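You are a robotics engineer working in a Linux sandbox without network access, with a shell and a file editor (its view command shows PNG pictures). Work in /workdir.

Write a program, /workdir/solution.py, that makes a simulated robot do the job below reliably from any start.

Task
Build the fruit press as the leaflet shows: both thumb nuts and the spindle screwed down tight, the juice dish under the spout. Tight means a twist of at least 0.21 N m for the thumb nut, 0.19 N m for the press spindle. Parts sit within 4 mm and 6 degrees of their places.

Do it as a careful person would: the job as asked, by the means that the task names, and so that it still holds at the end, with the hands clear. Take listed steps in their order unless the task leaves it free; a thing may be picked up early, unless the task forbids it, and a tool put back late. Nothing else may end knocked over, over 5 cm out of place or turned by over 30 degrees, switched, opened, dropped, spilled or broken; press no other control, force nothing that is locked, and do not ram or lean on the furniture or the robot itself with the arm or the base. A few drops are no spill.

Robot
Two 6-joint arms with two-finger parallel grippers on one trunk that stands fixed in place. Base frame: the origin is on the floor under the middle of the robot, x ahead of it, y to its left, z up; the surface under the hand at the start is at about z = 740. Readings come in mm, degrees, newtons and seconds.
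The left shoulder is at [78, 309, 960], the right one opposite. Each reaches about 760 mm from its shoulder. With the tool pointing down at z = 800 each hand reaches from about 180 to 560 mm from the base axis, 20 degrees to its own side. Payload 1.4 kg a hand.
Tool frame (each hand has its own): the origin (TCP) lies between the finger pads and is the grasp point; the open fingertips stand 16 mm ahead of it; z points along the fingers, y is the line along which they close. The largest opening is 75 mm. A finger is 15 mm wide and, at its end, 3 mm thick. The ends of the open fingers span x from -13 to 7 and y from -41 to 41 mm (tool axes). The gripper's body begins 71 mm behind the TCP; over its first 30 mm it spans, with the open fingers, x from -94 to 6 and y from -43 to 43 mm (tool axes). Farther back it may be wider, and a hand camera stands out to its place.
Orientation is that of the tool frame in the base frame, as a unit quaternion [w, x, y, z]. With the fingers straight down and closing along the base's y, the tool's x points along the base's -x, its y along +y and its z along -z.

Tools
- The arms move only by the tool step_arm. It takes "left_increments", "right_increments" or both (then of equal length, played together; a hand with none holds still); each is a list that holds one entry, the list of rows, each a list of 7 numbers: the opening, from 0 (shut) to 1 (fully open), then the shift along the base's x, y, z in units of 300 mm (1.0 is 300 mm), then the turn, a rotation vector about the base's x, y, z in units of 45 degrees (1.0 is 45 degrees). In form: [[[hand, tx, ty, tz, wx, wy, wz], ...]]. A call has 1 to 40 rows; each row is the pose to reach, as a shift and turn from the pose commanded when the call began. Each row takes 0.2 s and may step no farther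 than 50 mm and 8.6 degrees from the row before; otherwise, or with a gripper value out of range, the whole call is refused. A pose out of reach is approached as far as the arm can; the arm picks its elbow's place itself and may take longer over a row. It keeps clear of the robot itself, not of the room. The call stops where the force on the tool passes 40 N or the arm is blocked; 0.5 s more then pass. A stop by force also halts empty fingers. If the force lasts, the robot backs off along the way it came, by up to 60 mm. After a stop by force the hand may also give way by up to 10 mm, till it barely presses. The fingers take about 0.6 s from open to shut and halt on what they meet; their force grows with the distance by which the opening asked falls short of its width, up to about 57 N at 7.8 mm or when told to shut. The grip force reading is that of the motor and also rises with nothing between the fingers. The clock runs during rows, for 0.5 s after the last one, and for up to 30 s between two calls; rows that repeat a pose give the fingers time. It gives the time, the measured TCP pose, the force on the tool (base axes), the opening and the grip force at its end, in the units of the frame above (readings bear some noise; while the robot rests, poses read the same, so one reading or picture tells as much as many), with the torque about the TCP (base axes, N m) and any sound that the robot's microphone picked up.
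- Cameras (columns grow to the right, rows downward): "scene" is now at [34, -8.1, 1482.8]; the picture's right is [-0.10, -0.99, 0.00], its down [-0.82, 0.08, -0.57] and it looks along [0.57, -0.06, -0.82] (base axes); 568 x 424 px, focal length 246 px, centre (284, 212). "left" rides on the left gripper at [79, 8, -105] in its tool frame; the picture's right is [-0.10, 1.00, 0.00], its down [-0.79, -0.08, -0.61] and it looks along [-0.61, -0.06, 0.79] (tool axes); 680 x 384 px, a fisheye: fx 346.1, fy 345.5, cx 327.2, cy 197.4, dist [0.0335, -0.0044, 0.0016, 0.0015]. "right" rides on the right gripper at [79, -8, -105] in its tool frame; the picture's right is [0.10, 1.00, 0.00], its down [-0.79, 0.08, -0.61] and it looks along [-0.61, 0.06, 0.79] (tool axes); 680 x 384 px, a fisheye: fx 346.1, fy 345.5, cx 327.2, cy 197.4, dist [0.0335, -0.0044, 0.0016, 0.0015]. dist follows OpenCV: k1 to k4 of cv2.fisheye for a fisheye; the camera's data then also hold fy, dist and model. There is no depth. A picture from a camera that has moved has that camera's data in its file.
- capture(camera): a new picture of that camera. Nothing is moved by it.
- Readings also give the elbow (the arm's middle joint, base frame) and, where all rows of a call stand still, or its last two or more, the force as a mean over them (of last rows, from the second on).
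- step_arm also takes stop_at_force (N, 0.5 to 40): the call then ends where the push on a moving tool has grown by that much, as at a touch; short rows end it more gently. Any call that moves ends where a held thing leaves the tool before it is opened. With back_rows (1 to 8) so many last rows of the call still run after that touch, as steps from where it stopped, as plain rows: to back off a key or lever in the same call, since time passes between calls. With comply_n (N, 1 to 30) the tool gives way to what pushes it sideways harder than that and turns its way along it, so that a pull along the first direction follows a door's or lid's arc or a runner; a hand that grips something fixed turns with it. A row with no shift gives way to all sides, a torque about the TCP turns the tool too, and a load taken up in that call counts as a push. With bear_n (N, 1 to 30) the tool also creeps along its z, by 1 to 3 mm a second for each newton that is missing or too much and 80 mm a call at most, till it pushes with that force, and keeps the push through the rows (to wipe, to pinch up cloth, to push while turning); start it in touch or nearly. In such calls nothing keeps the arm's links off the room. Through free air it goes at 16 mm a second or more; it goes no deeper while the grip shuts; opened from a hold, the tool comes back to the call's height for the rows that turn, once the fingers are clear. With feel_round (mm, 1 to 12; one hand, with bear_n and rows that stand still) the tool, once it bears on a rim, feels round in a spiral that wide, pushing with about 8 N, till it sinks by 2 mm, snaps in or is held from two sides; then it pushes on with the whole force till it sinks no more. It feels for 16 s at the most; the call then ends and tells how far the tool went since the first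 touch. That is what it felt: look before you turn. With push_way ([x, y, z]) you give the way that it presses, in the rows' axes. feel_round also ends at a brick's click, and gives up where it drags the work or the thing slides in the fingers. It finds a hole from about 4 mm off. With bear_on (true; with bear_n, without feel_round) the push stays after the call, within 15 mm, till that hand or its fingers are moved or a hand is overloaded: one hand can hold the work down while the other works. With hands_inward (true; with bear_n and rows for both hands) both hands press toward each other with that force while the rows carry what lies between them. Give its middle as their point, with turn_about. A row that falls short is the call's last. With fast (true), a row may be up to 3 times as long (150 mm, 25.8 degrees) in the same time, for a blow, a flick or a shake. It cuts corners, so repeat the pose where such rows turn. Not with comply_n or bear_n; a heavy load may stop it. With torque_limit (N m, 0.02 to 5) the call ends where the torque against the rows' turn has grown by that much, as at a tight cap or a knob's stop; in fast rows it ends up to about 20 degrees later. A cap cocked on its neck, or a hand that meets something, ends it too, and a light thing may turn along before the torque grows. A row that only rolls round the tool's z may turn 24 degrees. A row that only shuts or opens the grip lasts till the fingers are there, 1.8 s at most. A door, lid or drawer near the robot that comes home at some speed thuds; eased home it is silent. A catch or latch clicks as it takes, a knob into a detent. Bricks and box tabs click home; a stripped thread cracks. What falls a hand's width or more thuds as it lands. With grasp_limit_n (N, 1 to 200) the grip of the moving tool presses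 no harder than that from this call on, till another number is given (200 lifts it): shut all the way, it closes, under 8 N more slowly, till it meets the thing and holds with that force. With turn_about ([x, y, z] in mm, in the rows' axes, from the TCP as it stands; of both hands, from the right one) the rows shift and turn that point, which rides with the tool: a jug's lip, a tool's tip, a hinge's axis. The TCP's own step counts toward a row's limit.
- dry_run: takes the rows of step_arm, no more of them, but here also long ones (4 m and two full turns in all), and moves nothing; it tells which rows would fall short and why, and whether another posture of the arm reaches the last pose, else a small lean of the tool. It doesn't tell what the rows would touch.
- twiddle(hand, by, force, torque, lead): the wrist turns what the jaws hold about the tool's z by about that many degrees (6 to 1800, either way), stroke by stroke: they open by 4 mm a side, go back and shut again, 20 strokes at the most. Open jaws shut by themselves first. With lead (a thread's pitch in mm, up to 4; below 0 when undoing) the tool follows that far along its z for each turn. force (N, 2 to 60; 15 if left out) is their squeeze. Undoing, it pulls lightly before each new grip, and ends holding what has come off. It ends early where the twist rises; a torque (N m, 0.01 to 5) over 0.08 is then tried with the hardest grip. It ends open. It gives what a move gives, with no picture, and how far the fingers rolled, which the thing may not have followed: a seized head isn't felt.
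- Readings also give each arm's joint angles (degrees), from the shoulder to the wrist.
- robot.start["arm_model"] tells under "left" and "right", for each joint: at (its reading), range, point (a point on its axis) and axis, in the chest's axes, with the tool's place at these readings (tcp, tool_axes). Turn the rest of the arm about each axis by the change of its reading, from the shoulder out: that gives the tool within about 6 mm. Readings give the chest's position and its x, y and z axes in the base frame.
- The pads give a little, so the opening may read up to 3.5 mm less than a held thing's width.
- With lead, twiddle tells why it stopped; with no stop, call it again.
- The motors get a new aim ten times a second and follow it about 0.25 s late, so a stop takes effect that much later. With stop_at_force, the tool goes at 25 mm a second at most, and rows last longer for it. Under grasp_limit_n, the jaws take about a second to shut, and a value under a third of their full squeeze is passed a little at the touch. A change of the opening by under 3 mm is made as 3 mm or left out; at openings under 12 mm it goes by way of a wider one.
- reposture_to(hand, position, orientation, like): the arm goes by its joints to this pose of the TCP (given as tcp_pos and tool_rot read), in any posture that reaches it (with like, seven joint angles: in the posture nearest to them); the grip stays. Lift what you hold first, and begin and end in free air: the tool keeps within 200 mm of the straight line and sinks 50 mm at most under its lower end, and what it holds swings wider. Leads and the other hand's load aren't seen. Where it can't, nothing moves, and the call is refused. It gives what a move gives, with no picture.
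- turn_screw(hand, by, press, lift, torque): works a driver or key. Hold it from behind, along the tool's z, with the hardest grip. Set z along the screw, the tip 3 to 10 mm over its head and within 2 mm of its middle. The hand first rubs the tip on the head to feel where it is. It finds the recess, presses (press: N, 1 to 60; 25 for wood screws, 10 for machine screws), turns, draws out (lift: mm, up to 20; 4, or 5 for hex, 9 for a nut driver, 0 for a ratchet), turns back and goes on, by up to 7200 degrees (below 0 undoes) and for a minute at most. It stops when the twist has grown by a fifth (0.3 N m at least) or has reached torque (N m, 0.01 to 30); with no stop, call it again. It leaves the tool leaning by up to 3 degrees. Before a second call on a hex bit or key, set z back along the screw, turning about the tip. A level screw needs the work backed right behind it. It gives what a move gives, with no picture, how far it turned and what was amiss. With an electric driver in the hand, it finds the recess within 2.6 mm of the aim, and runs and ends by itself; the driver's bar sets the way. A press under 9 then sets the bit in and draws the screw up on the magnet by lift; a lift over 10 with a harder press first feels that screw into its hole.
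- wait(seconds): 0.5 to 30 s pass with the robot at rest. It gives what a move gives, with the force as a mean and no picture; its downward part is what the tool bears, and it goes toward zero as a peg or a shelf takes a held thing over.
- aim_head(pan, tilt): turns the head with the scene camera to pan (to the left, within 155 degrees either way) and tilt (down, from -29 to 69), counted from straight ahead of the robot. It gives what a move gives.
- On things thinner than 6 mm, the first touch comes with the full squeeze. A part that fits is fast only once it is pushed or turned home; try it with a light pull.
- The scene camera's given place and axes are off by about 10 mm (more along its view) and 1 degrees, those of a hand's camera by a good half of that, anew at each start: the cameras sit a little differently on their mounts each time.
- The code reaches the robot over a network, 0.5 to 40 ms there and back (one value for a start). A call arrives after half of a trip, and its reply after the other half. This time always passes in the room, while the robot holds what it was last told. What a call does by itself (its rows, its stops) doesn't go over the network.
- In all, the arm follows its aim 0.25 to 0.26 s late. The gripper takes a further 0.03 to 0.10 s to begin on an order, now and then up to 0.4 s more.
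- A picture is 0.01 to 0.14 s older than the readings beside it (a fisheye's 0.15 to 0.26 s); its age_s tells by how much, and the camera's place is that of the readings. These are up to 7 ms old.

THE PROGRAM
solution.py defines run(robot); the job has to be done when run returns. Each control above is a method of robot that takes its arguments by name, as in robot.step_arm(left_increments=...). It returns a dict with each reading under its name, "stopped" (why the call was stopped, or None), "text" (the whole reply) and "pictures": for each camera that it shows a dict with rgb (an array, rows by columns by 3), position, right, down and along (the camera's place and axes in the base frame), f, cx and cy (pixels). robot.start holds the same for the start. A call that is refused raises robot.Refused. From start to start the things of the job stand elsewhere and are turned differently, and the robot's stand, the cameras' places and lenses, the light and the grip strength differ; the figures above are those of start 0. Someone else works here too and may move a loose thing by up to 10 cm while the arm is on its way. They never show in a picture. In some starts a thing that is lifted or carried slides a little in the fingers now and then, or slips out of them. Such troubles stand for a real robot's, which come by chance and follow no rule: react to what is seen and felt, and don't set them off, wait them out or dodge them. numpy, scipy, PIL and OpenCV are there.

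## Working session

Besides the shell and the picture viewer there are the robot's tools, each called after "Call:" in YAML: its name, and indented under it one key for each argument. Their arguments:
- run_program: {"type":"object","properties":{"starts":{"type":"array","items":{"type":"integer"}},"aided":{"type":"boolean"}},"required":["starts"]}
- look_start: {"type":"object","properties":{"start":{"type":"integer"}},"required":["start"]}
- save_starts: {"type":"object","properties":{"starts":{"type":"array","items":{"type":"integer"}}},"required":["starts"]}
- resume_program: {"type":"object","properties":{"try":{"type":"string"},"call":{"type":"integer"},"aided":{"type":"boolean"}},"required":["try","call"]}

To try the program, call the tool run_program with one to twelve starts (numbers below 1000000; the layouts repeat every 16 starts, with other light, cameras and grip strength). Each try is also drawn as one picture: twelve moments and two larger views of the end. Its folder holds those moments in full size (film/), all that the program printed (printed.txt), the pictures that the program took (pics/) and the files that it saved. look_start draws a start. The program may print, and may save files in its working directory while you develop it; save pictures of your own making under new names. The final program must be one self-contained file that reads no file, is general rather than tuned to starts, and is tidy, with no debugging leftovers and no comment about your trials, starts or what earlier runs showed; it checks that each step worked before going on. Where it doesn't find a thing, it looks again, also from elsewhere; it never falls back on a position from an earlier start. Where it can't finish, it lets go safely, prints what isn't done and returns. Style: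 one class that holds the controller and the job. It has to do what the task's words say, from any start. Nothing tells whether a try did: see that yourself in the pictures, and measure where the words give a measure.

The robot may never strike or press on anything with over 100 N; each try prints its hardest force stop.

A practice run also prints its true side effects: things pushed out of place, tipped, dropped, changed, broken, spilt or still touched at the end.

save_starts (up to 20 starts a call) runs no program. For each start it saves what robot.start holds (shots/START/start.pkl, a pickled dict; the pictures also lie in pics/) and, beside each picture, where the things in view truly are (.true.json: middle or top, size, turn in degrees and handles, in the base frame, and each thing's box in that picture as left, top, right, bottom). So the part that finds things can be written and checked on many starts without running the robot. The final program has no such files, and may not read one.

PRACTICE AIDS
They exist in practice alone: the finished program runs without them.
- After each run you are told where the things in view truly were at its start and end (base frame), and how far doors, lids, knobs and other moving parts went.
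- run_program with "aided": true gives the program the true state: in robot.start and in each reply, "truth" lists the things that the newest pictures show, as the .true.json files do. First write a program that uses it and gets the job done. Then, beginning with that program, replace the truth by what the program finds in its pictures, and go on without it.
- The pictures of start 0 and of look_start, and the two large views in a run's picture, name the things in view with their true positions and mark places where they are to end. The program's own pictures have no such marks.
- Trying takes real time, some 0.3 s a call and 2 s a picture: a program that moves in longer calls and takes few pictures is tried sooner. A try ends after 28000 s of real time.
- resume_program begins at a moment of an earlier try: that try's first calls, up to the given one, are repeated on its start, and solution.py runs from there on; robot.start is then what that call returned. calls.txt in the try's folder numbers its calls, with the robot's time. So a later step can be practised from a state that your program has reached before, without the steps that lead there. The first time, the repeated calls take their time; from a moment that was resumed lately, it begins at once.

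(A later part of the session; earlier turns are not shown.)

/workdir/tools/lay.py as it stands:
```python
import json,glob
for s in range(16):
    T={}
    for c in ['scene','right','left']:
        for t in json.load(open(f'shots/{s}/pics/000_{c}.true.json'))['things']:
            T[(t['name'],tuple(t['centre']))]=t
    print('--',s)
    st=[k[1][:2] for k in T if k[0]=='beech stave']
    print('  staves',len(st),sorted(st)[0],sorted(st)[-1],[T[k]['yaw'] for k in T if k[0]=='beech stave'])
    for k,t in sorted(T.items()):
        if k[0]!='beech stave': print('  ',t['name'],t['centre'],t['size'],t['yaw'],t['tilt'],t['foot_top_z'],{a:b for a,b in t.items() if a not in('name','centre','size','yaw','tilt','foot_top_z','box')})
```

View /workdir/view/scenes0.png

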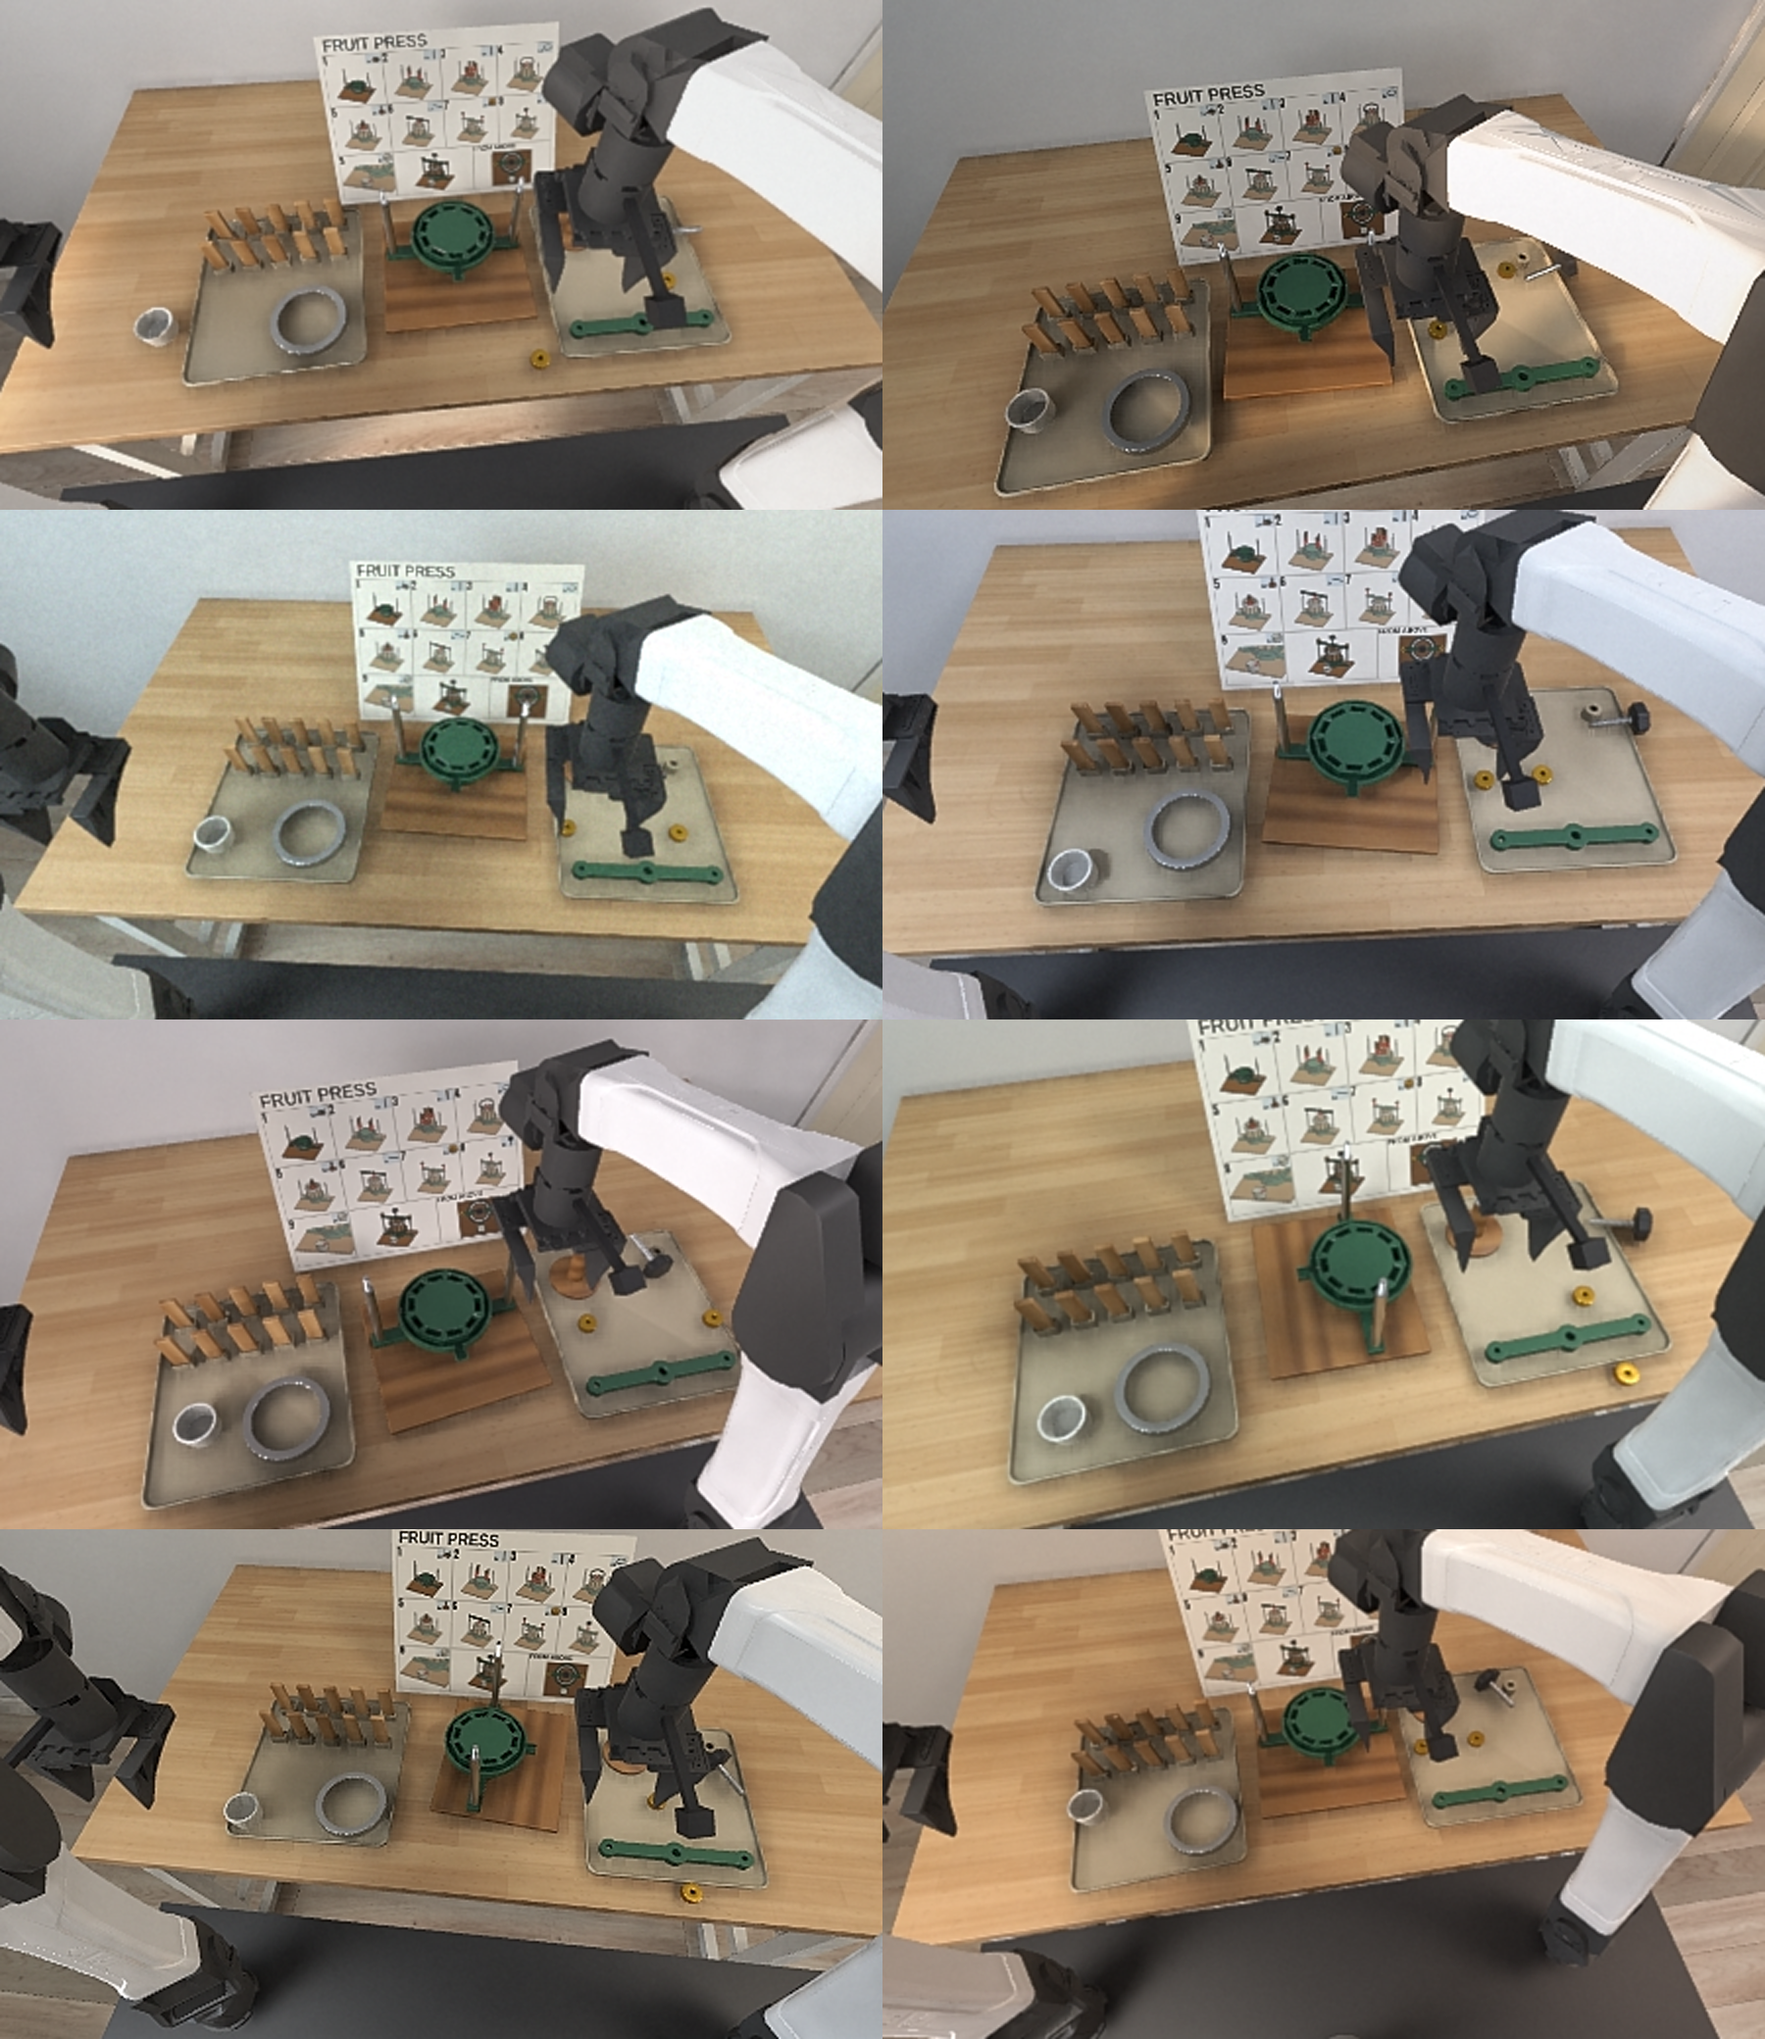

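View /workdir/view/scenes1.png

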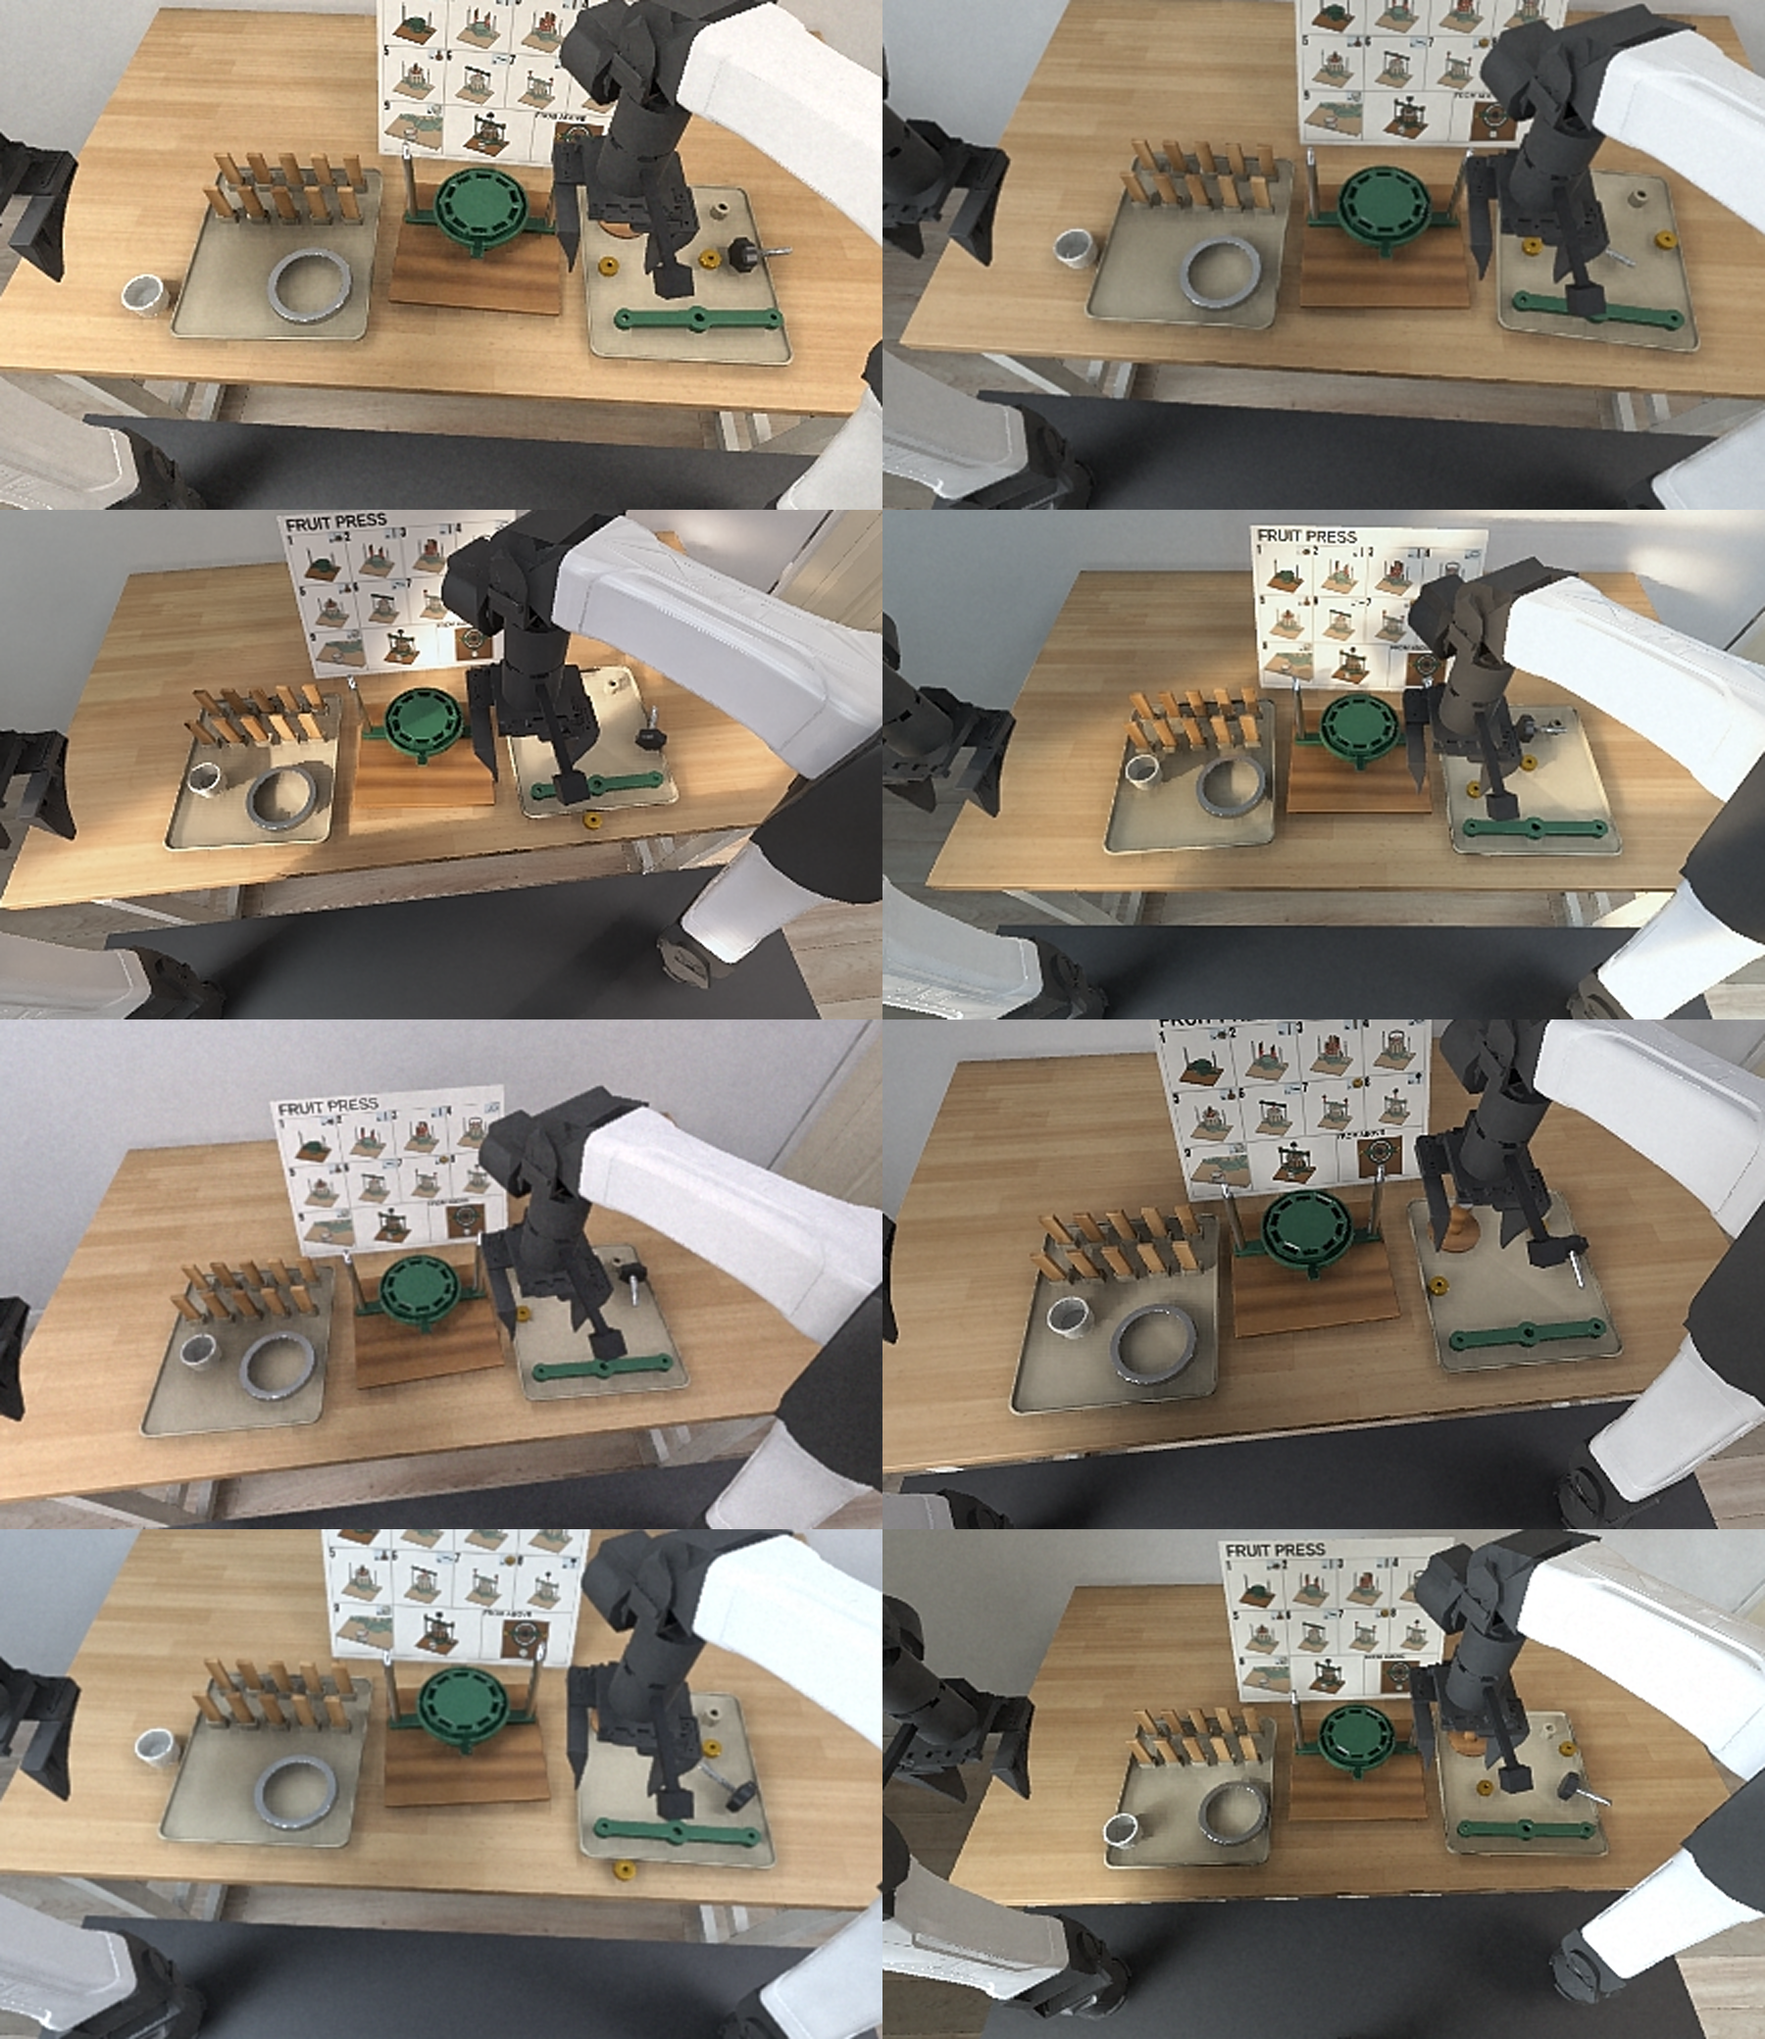

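```bash
cd /workdir; python3 -c "
import pickle,numpy as np,cv2
ims=[pickle.load(open(f'shots/{s}/start.pkl','rb'))['pictures']['right']['rgb'] for s in range(16)]
rows=[np.hstack([ims[r*3+c] for c in range(3)]) for r in range(5)]
cv2.imwrite(f'view/rights.png',np.vstack(rows)[:,:,::-1])
"; python3 -c "import numpy,scipy,cv2,PIL;print(numpy.__version__,scipy.__version__,cv2.__version__,PIL.__version__)"; pip list 2>/dev/null | head -50
```

```text
2.3.5 1.16.1 4.12.0 12.3.0
```

View /workdir/view/rights.png

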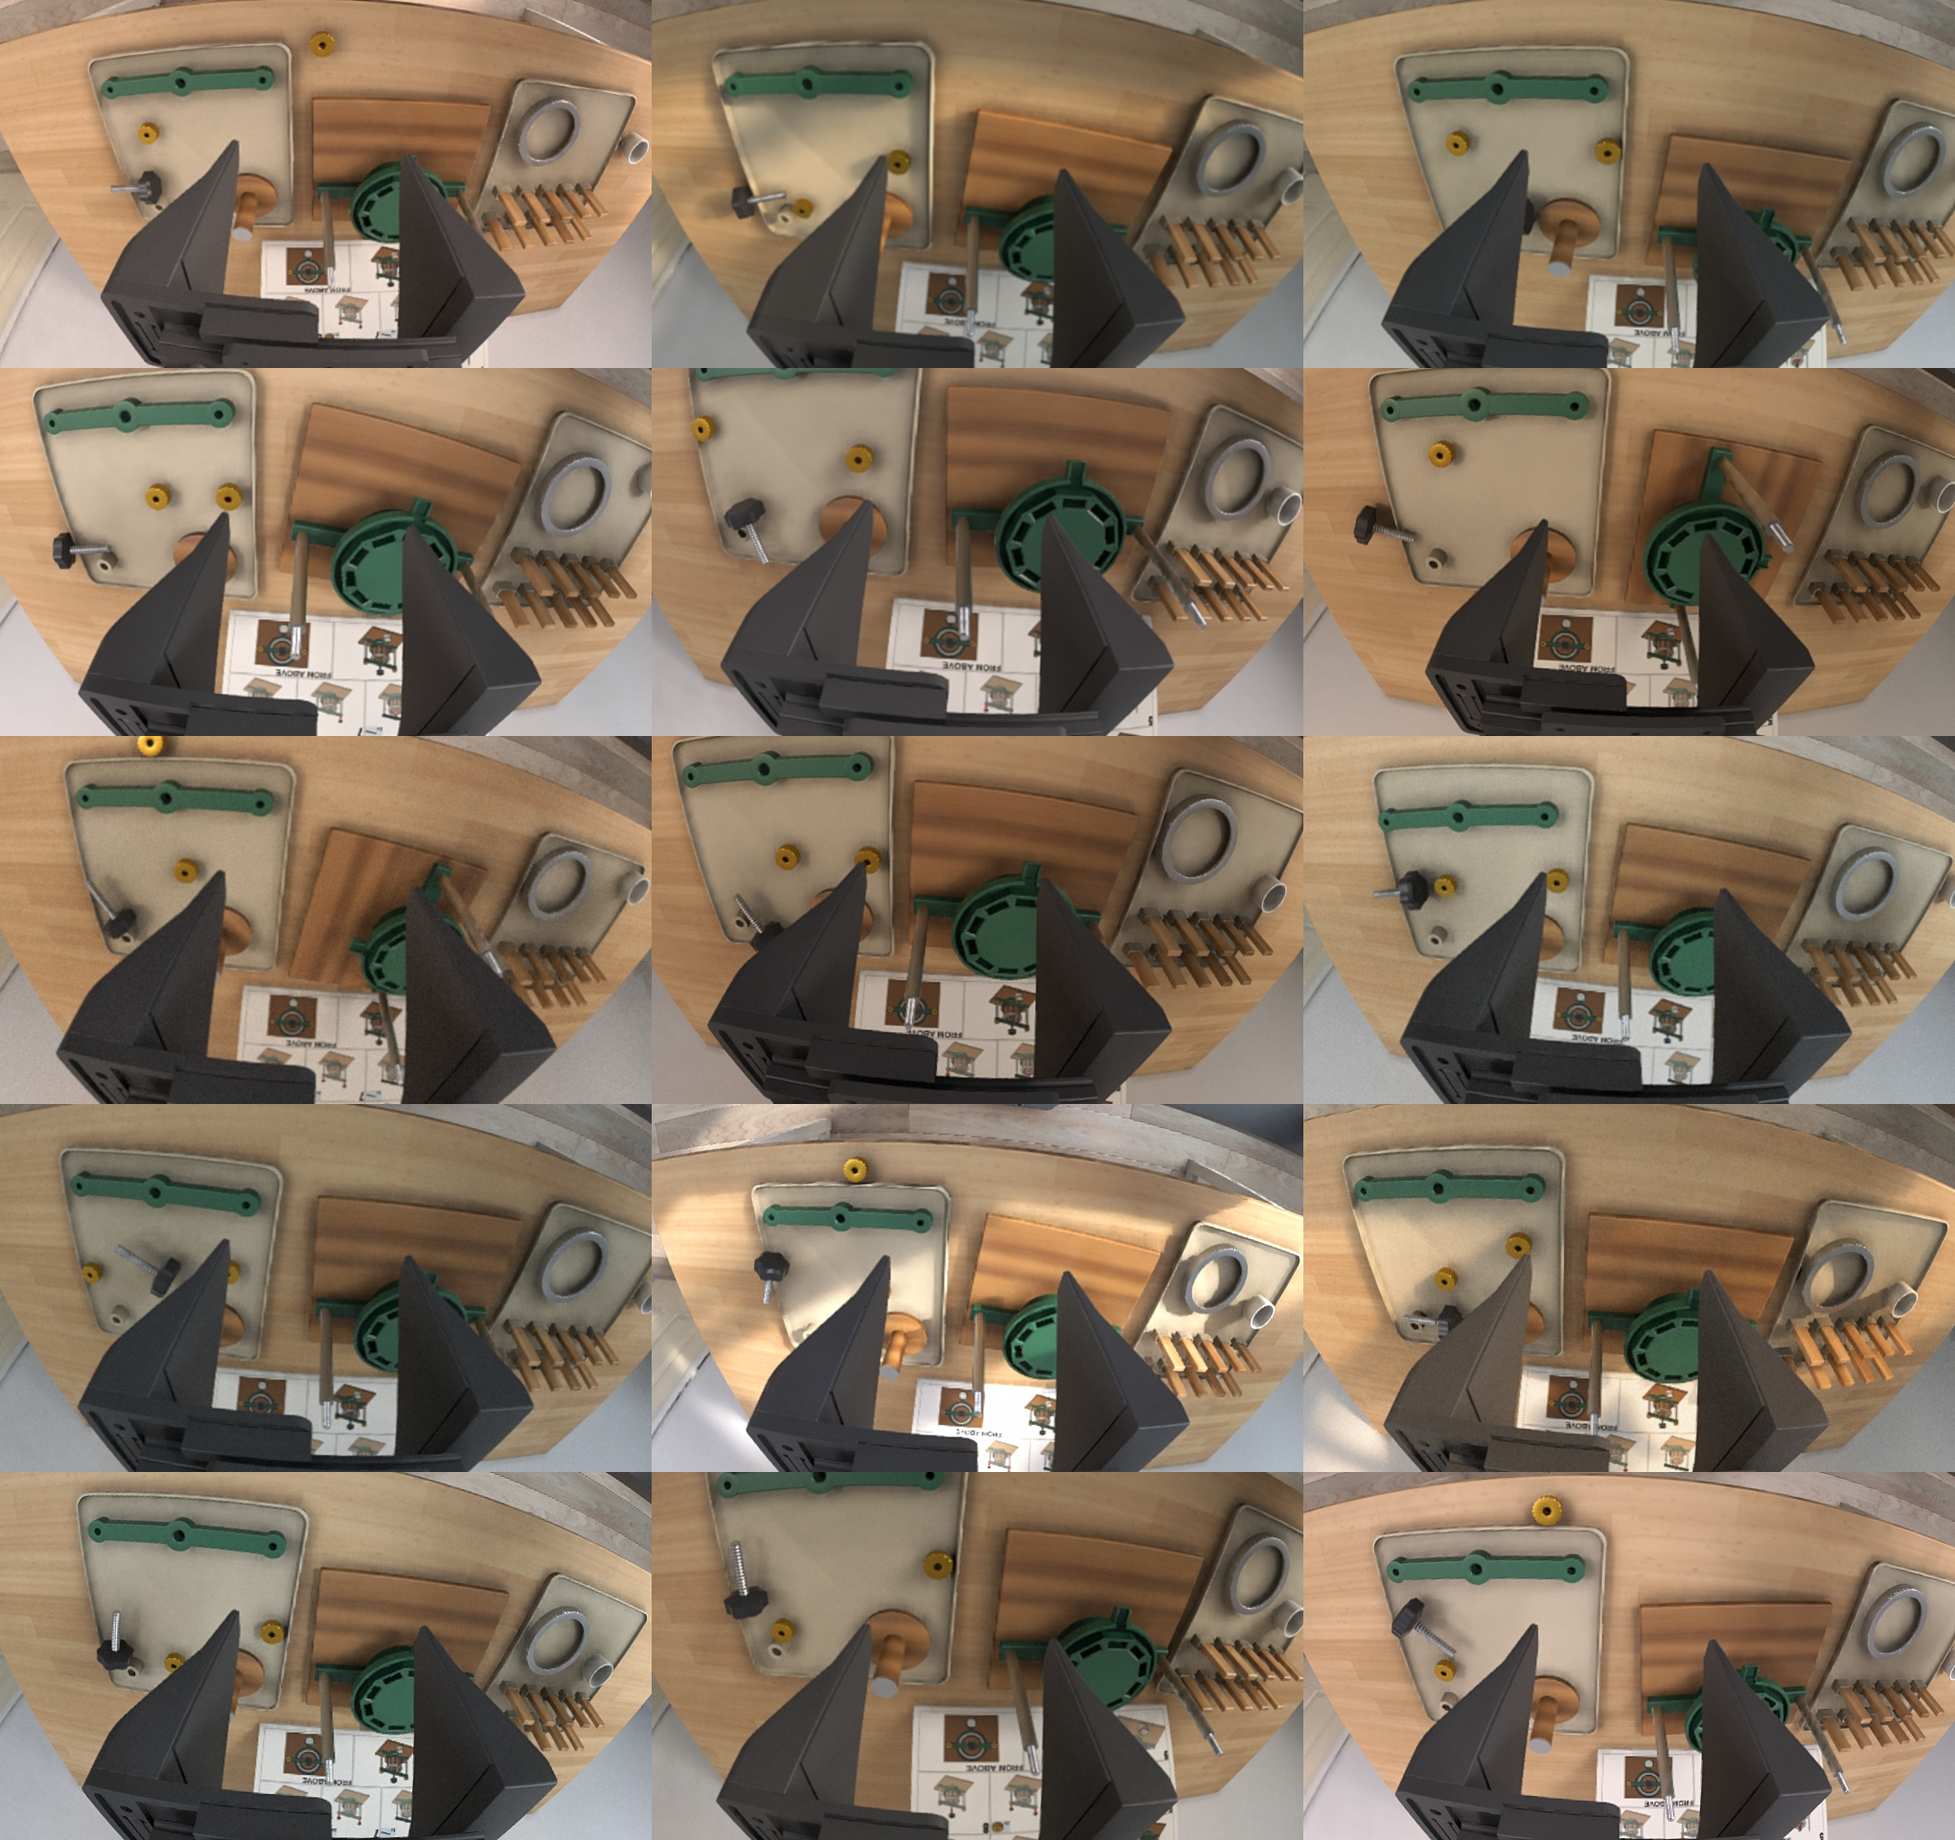

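```bash
cd /workdir; cat > tools/kin0.py <<'E'
import pickle,numpy as np
from scipy.spatial.transform import Rotation as Rot
np.set_printoptions(precision=2,suppress=True,linewidth=150)
for s in (0,1,5):
  d=pickle.load(open(f'shots/{s}/start.pkl','rb'))
  for h in ('left','right'):
    m=d['arm_model'][h]
    # bring to the reference configuration
    ref=np.array([0,0,0,90,0,90,0.])
    P=np.array(m['point'],float);A=np.array(m['axis'],float);t=np.array(m['tcp']);X=np.array(m['tool_axes']).T
    for i in range(7):
        if i==2: continue
        R=Rot.from_rotvec(A[i]/np.linalg.norm(A[i])*np.radians(ref[i]-m['at'][i])).as_matrix()
        P[i+1:]=(P[i+1:]-P[i])@R.T+P[i];A[i+1:]=A[i+1:]@R.T;t=R@(t-P[i])+P[i];X=R@X
    print(s,h);print(np.hstack([P,A]));print(t,X.T.ravel())
E
python3 tools/kin0.py | head -60
```

```text
0 left
[[ 60.   300.   -40.9    0.     0.    -1.  ]
 [ 80.04 299.96   0.    -0.     1.     0.  ]
 [ 80.04 299.96   0.     0.     0.     0.  ]
 [ 79.97 299.96 264.03  -0.     1.     0.  ]
 [324.96 299.95 324.02  -0.     1.     0.  ]
 [398.94 299.96 363.58  -0.    -0.     1.  ]
 [434.26 300.   324.05  -1.     0.    -0.  ]]
[565.28 300.   280.1 ] [ 0.  0. -1.  0.  1.  0.  1. -0.  0.]
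0 right
[[  60.   -300.    -40.9     0.      0.      1.  ]
 [  80.   -299.94    0.     -0.      1.      0.  ]
 [  80.   -299.94    0.      0.      0.      0.  ]
 [  80.01 -299.97  264.03   -0.      1.     -0.  ]
 [ 325.07 -299.93  324.03   -0.      1.      0.  ]
 [ 399.11 -299.99  363.43   -0.     -0.     -1.  ]
 [ 434.37 -300.02  323.97    1.      0.     -0.  ]]
[ 565.42 -300.01  279.98] [-0. -0. -1. -0.  1. -0.  1.  0. -0.]
1 left
[[ 60.   300.   -40.9    0.     0.    -1.  ]
 [ 80.01 299.94   0.     0.     1.     0.  ]
 [ 80.01 299.94   0.     0.     0.     0.  ]
 [ 80.06 299.99 263.96   0.     1.    -0.  ]
 [325.03 300.02 323.99   0.     1.     0.  ]
 [398.98 299.95 363.45  -0.     0.     1.  ]
 [434.34 299.98 323.99  -1.    -0.    -0.  ]]
[565.28 299.94 279.99] [ 0. -0. -1. -0.  1. -0.  1.  0.  0.]
1 right
[[  60.   -300.    -40.9     0.      0.      1.  ]
 [  80.04 -300.      0.      0.      1.      0.  ]
 [  80.04 -300.      0.      0.      0.      0.  ]
 [  79.98 -299.92  264.03    0.      1.      0.  ]
 [ 325.   -299.98  323.97    0.      1.      0.  ]
 [ 398.92 -300.07  363.51    0.     -0.     -1.  ]
 [ 434.3  -300.02  323.96    1.     -0.      0.  ]]
[ 565.26 -300.02  280.02] [ 0. -0. -1.  0.  1. -0.  1. -0.  0.]
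5 left
[[ 60.   300.   -40.9    0.     0.    -1.  ]
 [ 79.96 299.94   0.     0.     1.     0.  ]
 [ 79.96 299.94   0.     0.     0.     0.  ]
 [ 79.97 299.99 264.01   0.     1.     0.  ]
 [324.96 300.01 323.97   0.     1.     0.  ]
 [398.91 299.97 363.47  -0.     0.     1.  ]
 [434.26 299.99 323.98  -1.     0.    -0.  ]]
[565.2  300.04 280.05] [ 0.  0. -1.  0.  1.  0.  1. -0.  0.]
5 right
[[  60.   -300.    -40.9     0.      0.      1.  ]
 [  79.98 -299.94    0.      0.      1.      0.  ]
 [  79.98 -299.94    0.      0.      0.      0.  ]
 [  79.99 -299.95  263.98    0.      1.     -0.  ]
 [ 325.04 -299.99  323.98    0.      1.     -0.  ]
 [ 399.01 -299.98  363.38   -0.      0.     -1.  ]
 [ 434.34 -299.96  323.92    1.     -0.     -0.  ]]
[ 565.3  -299.99  279.9 ] [-0.  0. -1.  0.  1.  0.  1. -0. -0.]
```

```bash
cd /workdir
cat > tools/base0.py <<'E'
import numpy as np, time, pickle, json
from scipy.spatial.transform import Rotation as Rot
np.set_printoptions(precision=2,suppress=True,linewidth=150)
def rv(v): return Rot.from_rotvec(v).as_matrix()
def Rz(d): return rv([0,0,np.radians(d)])
def Ry(d): return rv([0,np.radians(d),0])
def Rx(d): return rv([np.radians(d),0,0])
DOWN=np.diag([-1.,1,-1])
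def tool(heading,tilt): return Rz(heading)@Ry(-tilt)@DOWN
SIDE={'left':1,'right':-1}
LO=np.array([-148,-88,2,-88,2,-118.]);HI=np.array([173,118,175,88,178,118.])
def fk(h,q):
    s=SIDE[h]
    R=Rz(-s*q[0]);p=np.array([60,300.*s,960])+R@[20,0,0]
    R=R@Ry(q[1]);p=p+R@[0,0,264.]
    R=R@Ry(q[2]-90);p=p+R@[245,0,60.]
    R=R@Ry(q[3]);p=p+R@[74,0,0]
    R=R@Rz(s*(q[4]-90))@Rx(-s*q[5])
    return p+R@[166.3,0,-44],R@np.array([[0,0,1],[0,1,0],[-1,0,0.]])
def ik(h,p,R):
    s=SIDE[h]
    W=p-166.3*R[:,2]-44*R[:,0]-[60,300.*s,960]
    a=np.arctan2(W[1],W[0]);r=np.hypot(W[0],W[1])-20
    L=Rz(-np.degrees(a))@R
    z=L[:,2];yaw=np.arcsin(np.clip(z[1],-1,1));pitch=np.arctan2(-z[2],z[0])
    x=r-74*np.cos(pitch);y=W[2]+74*np.sin(pitch)
    d=np.hypot(x,y);l2=np.hypot(245,60)
    c=(264**2+d*d-l2*l2)/(2*264*d)
    if abs(c)>1: return None
    q1=np.pi/2-np.arctan2(y,x)-np.arccos(c)
    ex,ey=x-264*np.sin(q1),y-264*np.cos(q1)
    fore=-np.arctan2(ey,ex)+np.arctan2(60,245)
    M=(Ry(np.degrees(pitch))@Rz(np.degrees(yaw))).T@L[:,1]
    roll=np.arctan2(M[2],M[1])
    return np.degrees([-s*a,q1,fore-q1+np.pi/2,pitch-fore,np.pi/2+s*yaw,-s*roll])
def quat(q): return Rot.from_quat([q[1],q[2],q[3],q[0]]).as_matrix()
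class Dev:
    def __init__(s,robot):
        s.r=robot;s.last=robot.start;s.op={h:min(1,robot.start[h+'_opening']/75) for h in SIDE};s.log=[]
    def pose(s,h): return np.array(s.last[h+'_tcp_pos'],float),quat(s.last[h+'_tool_rot'])
    def q(s,h): return np.delete(np.array(s.last[h+'_joint angles'],float),2)
    def call(s,name,**k):
        t=time.time();r=getattr(s.r,name)(**k)
        if 'left_tcp_pos' in r: s.last=r
        s.dt=time.time()-t
        return r
    def rel(s,h,d,w=(0,0,0),op=None,step=35,deg=7,hold=1,**k):
        if op is not None:s.op[h]=op
        d=np.array(d,float);w=np.array(w,float)
        n=int(max(1,np.ceil(np.linalg.norm(d)/step),np.ceil(np.linalg.norm(w)/deg)))
        rows=[[s.op[h],*(d*min(i,n)/n/300),*(w*min(i,n)/n/45)] for i in range(1,n+1+hold)]
        return s.call('step_arm',**{h+'_increments':[rows]},**k)
    def go(s,h,p,R,**k):
        p0,R0=s.pose(h);q=ik(h,np.array(p,float),R)
        if q is None or (q<LO).any() or (q>HI).any(): print('IK!',h,p,q)
        r=s.rel(h,np.array(p)-p0,np.degrees(Rot.from_matrix(R@R0.T).as_rotvec()),**k)
        p1,R1=s.pose(h)
        print('go',h,np.array(p),'err',p1-p,np.degrees(Rot.from_matrix(R1@R.T).as_rotvec()),'F',r[h+'_contact_force'],'q',s.q(h),r['stopped'],'dt %.1f'%s.dt,list(r.get('pictures',{})))
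        return r
    def snap(s,cam,tag=''):
        r=s.call('capture',camera=cam);print('snap',cam,tag,'dt %.1f'%s.dt)
        s.log.append((tag,cam,r['pictures'][cam],{k:v for k,v in s.last.items() if k not in('pictures','text')},r.get('truth')));return r
    def save(s,name='log.pkl'): pickle.dump(s.log,open(name,'wb'))
E
cat > tools/t.py <<'E'
exec(open('tools/base0.py').read())
d=pickle.load(open('shots/1/start.pkl','rb'))
for h in SIDE:
    q=np.delete(np.array(d[h+'_joint angles']),2);p,R=fk(h,q);print(p,d[h+'_tcp_pos'],np.abs(R-quat(d[h+'_tool_rot'])).max(),ik(h,p,R),q)
    q=np.array([10,20,80,40,60,33.]);print(ik(h,*fk(h,q)))
for p,hd,t in [((450,-60,1000),10,50),((520,-60,1000),10,50),((450,-60,1050),0,40),((400,-48,1000),0,20),((440,-300,950),0,15),((480,-330,880),0,20),((450,-48,960),0,15)]:
    print(p,ik('right',np.array(p,float),tool(hd,t)))
E
python3 tools/t.py
```

```text
[275.77 447.35 977.96] [275.3, 447.1, 978.0] 0.0004677784100307748 [-29.2   5.4  99.4  74.8  90.7 -29. ] [-29.2   5.4  99.4  74.8  90.7 -29. ]
[10. 20. 80. 40. 60. 33.]
[ 296.74 -154.29  979.03] [296.4, -154.2, 979.1] 0.0019459217214086583 [27.3  9.5 94.5 75.9 89.8 27.5] [27.3  9.5 94.5 75.9 89.8 27.5]
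[10. 20. 80. 40. 60. 33.]
(450, -60, 1000) [ 37.31   9.43 100.94  22.99 110.57  18.36]
(520, -60, 1000) [ 31.58  21.94  85.16  24.96 106.37  14.27]
(450, -60, 1050) [ 37.15  20.2   69.93  56.09 112.84  30.13]
(400, -48, 1000) [ 37.83  27.75  64.86  71.36 102.11  36.12]
(440, -300, 950) [ 0.   19.59 87.63 57.78 90.    0.  ]
(480, -330, 880) [-4.24 26.88 94.08 39.09 88.55 -3.99]
(450, -48, 960) [32.9  43.22 48.69 75.42 98.08 32.01]
```

```bash
cd /workdir; cp tools/base0.py solution.py; cat >> solution.py <<'E'
def run(robot):
    d=Dev(robot)
    print(robot.start.keys()); print(robot.start.get('truth'))
    r=d.go('right',(330,-260,1020),tool(0,10)); print(r['text']); print(r.keys())
    d.go('right',(470,-120,1040),tool(10,45))
    d.snap('right','leaf')
    d.go('right',(600,-140,1040),tool(5,45));d.snap('right','leaf2')
    d.go('right',(600,-10,1040),tool(10,45));d.snap('right','leaf3')
    d.go('right',(450,-48,1000),tool(5,20))
    d.go('right',(440,-48,930),tool(0,10));d.snap('right','base')
    d.go('right',(480,-48,880),tool(0,15));d.snap('right','base2')
    d.go('right',(400,-48,870),tool(0,15));d.snap('right','base3')
    d.go('right',(380,-48,1000),tool(0,15))
    d.go('right',(380,-330,1000),tool(0,10))
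    d.go('right',(420,-380,880),tool(0,0));d.snap('right','tray')
    d.go('right',(480,-440,830),tool(0,10));d.snap('right','spindle')
    d.go('right',(450,-290,850),tool(0,15));d.snap('right','plate')
    d.go('right',(320,-340,830),tool(0,0));d.snap('right','beam')
    d.go('right',(290,-420,950),tool(0,0))
    d.go('left',(400,260,900),tool(0,10));d.snap('left','staves')
    d.go('left',(490,255,860),tool(0,20));d.snap('left','staves2')
    d.go('left',(380,200,830),tool(0,0));d.snap('left','hoop')
    d.go('left',(380,438,830),tool(0,0));d.snap('left','dish')
    d.go('left',(290,450,950),tool(0,0))
    r=d.snap('scene'); print(r['truth'])
    d.save()
E
```

```text
(no output)
```

Call:
run_program:
  starts: [0]
  aided: true

```text
start 0: the program ran to its end; ended at 33 s after 35 calls; force stops 0; side effects: none; picture: runs/003_start0/film.png
truly, at the start (base frame, mm): press base middle [480.0, -48.0, 836.0], turned -89.0 degrees; beech stave middle [580.0, 358.0, 787.0], turned -87.0 degrees; beech stave middle [583.0, 308.0, 787.0], turned -87.0 degrees; beech stave middle [585.0, 258.0, 787.0], turned -87.0 degrees; beech stave middle [588.0, 208.0, 787.0], turned -87.0 degrees; beech stave middle [590.0, 158.0, 787.0], turned -87.0 degrees; beech stave middle [515.0, 355.0, 787.0], turned -87.0 degrees; beech stave middle [518.0, 305.0, 787.0], turned -87.0 degrees; beech stave middle [520.0, 255.0, 787.0], turned -87.0 degrees; beech stave middle [523.0, 205.0, 787.0], turned -87.0 degrees; beech stave middle [525.0, 155.0, 787.0], turned -87.0 degrees; steel hoop middle [403.0, 199.0, 752.0], turned -87.0 degrees; pressing plate middle [538.0, -270.0, 789.0], turned -90.0 degrees; cross beam middle [343.0, -340.0, 753.0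], turned -90.0 degrees; juice dish middle [409.0, 438.0, 756.0], turned -65.0 degrees; thumb nut middle [300.0, -164.0, 749.0], turned 96.0 degrees
truly, at the end (base frame, mm): press base middle [480.0, -48.0, 836.0], turned -89.0 degrees; beech stave middle [580.0, 358.0, 787.0], turned -87.0 degrees; beech stave middle [583.0, 308.0, 787.0], turned -87.0 degrees; beech stave middle [585.0, 258.0, 787.0], turned -87.0 degrees; beech stave middle [588.0, 208.0, 787.0], turned -87.0 degrees; beech stave middle [590.0, 158.0, 787.0], turned -87.0 degrees; beech stave middle [515.0, 355.0, 787.0], turned -87.0 degrees; beech stave middle [518.0, 305.0, 787.0], turned -87.0 degrees; beech stave middle [520.0, 255.0, 787.0], turned -87.0 degrees; beech stave middle [523.0, 205.0, 787.0], turned -87.0 degrees; beech stave middle [525.0, 155.0, 787.0], turned -87.0 degrees; steel hoop middle [403.0, 199.0, 752.0], turned -87.0 degrees; pressing plate middle [538.0, -270.0, 789.0], turned -90.0 degrees; cross beam middle [343.0, -340.0, 753.0], turned -90.0 degrees; juice dish middle [409.0, 438.0, 756.0], turned -65.0 degrees; thumb nut middle [300.0, -164.0, 749.0], turned 96.0 degrees
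.2, -0.9, 0.7] q [-20.2  32.   98.4  49.2  90.5 -20.1] None dt 0.8 []
snap left dish dt 0.6
go left [290 450 950] err [-0.2  3.6 -3.3] [-0.34  1.03  0.11] F [0.7, 0.0, -1.5] q [-29.3  10.5 100.8  69.7  90.1 -29.2] None dt 0.7 []
snap scene  dt 0.3
[{'name': 'press base', 'centre': [480.0, -48.0, 836.0], 'size': [250.0, 220.0, 193.0], 'yaw': -89.0, 'tilt': 0, 'foot_top_z': [740.0, 933.0]}, {'name': 'beech stave', 'centre': [580.0, 358.0, 787.0], 'size': [23.0, 9.0, 85.0], 'yaw': -87.0, 'tilt': 0, 'foot_top_z': [745.0, 830.0]}, {'name': 'beech stave', 'centre': [583.0, 308.0, 787.0], 'size': [23.0, 9.0, 85.0], 'yaw': -87.0, 'tilt': 0, 'foot_top_z': [745.0, 830.0]}, {'name': 'beech stave', 'centre': [585.0, 258.0, 787.0], 'size': [23.0, 9.0, 85.0], 'yaw': -87.0, 'tilt': 0, 'foot_top_z': [745.0, 830.0]}, {'name': 'beech stave', 'centre': [588.0, 208.0, 787.0], 'size': [23.0, 9.0, 85.0], 'yaw': -87.0, 'tilt': 0, 'foot_top_z': [745.0, 830.0]}, {'name': 'beech stave', 'centre': [590.0, 158.0, 787.0], 'size': [23.0, 9.0, 85.0], 'yaw': -87.0, 'tilt': 0, 'foot_top_z': [745.0, 830.0]}, {'name': 'beech stave', 'centre': [515.0, 355.0, 787.0], 'size': [23.0, 9.0, 85.0], 'yaw': -87.0, 'tilt': 0, 'foot_top_z': [745.0, 830.0]}, {'name': 'beech stave', 'centre': [518.0, 305.0, 787.0], 'size': [23.0, 9.0, 85.0], 'yaw': -87.0, 'tilt': 0, 'foot_top_z': [745.0, 830.0]}, {'name': 'beech stave', 'centre': [520.0, 255.0, 787.0], 'size': [23.0, 9.0, 85.0], 'yaw': -87.0, 'tilt': 0, 'foot_top_z': [745.0, 830.0]}, {'name': 'beech stave', 'centre': [523.0, 205.0, 787.0], 'size': [23.0, 9.0, 85.0], 'yaw': -87.0, 'tilt': 0, 'foot_top_z': [745.0, 830.0]}, {'name': 'beech stave', 'centre': [525.0, 155.0, 787.0], 'size': [23.0, 9.0, 85.0], 'yaw': -87.0, 'tilt': 0, 'foot_top_z': [745.0, 830.0]}, {'name':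 'steel hoop', 'centre': [403.0, 199.0, 752.0], 'size': [125.0, 125.0, 15.0], 'yaw': -87.0, 'tilt': 0, 'foot_top_z': [745.0, 760.0]}, {'name': 'pressing plate', 'centre': [538.0, -270.0, 789.0], 'size': [87.0, 87.0, 89.0], 'yaw': -90.0, 'tilt': 0, 'foot_top_z': [745.0, 834.0]}, {'name': 'cross beam', 'centre': [343.0, -340.0, 753.0], 'size': [238.0, 36.0, 16.0], 'yaw': -90.0, 'tilt': 0, 'foot_top_z': [745.0, 761.0]}, {'name': 'juice dish', 'centre': [409.0, 438.0, 756.0], 'size': [56.0, 56.0, 33.0], 'yaw': -65.0, 'tilt': 0, 'foot_top_z': [740.0, 773.0]}, {'name': 'thumb nut', 'centre': [300.0, -164.0, 749.0], 'size': [30.0, 30.0, 18.0], 'yaw': 96.0, 'tilt': 0, 'foot_top_z': [740.0, 758.0]}]
```

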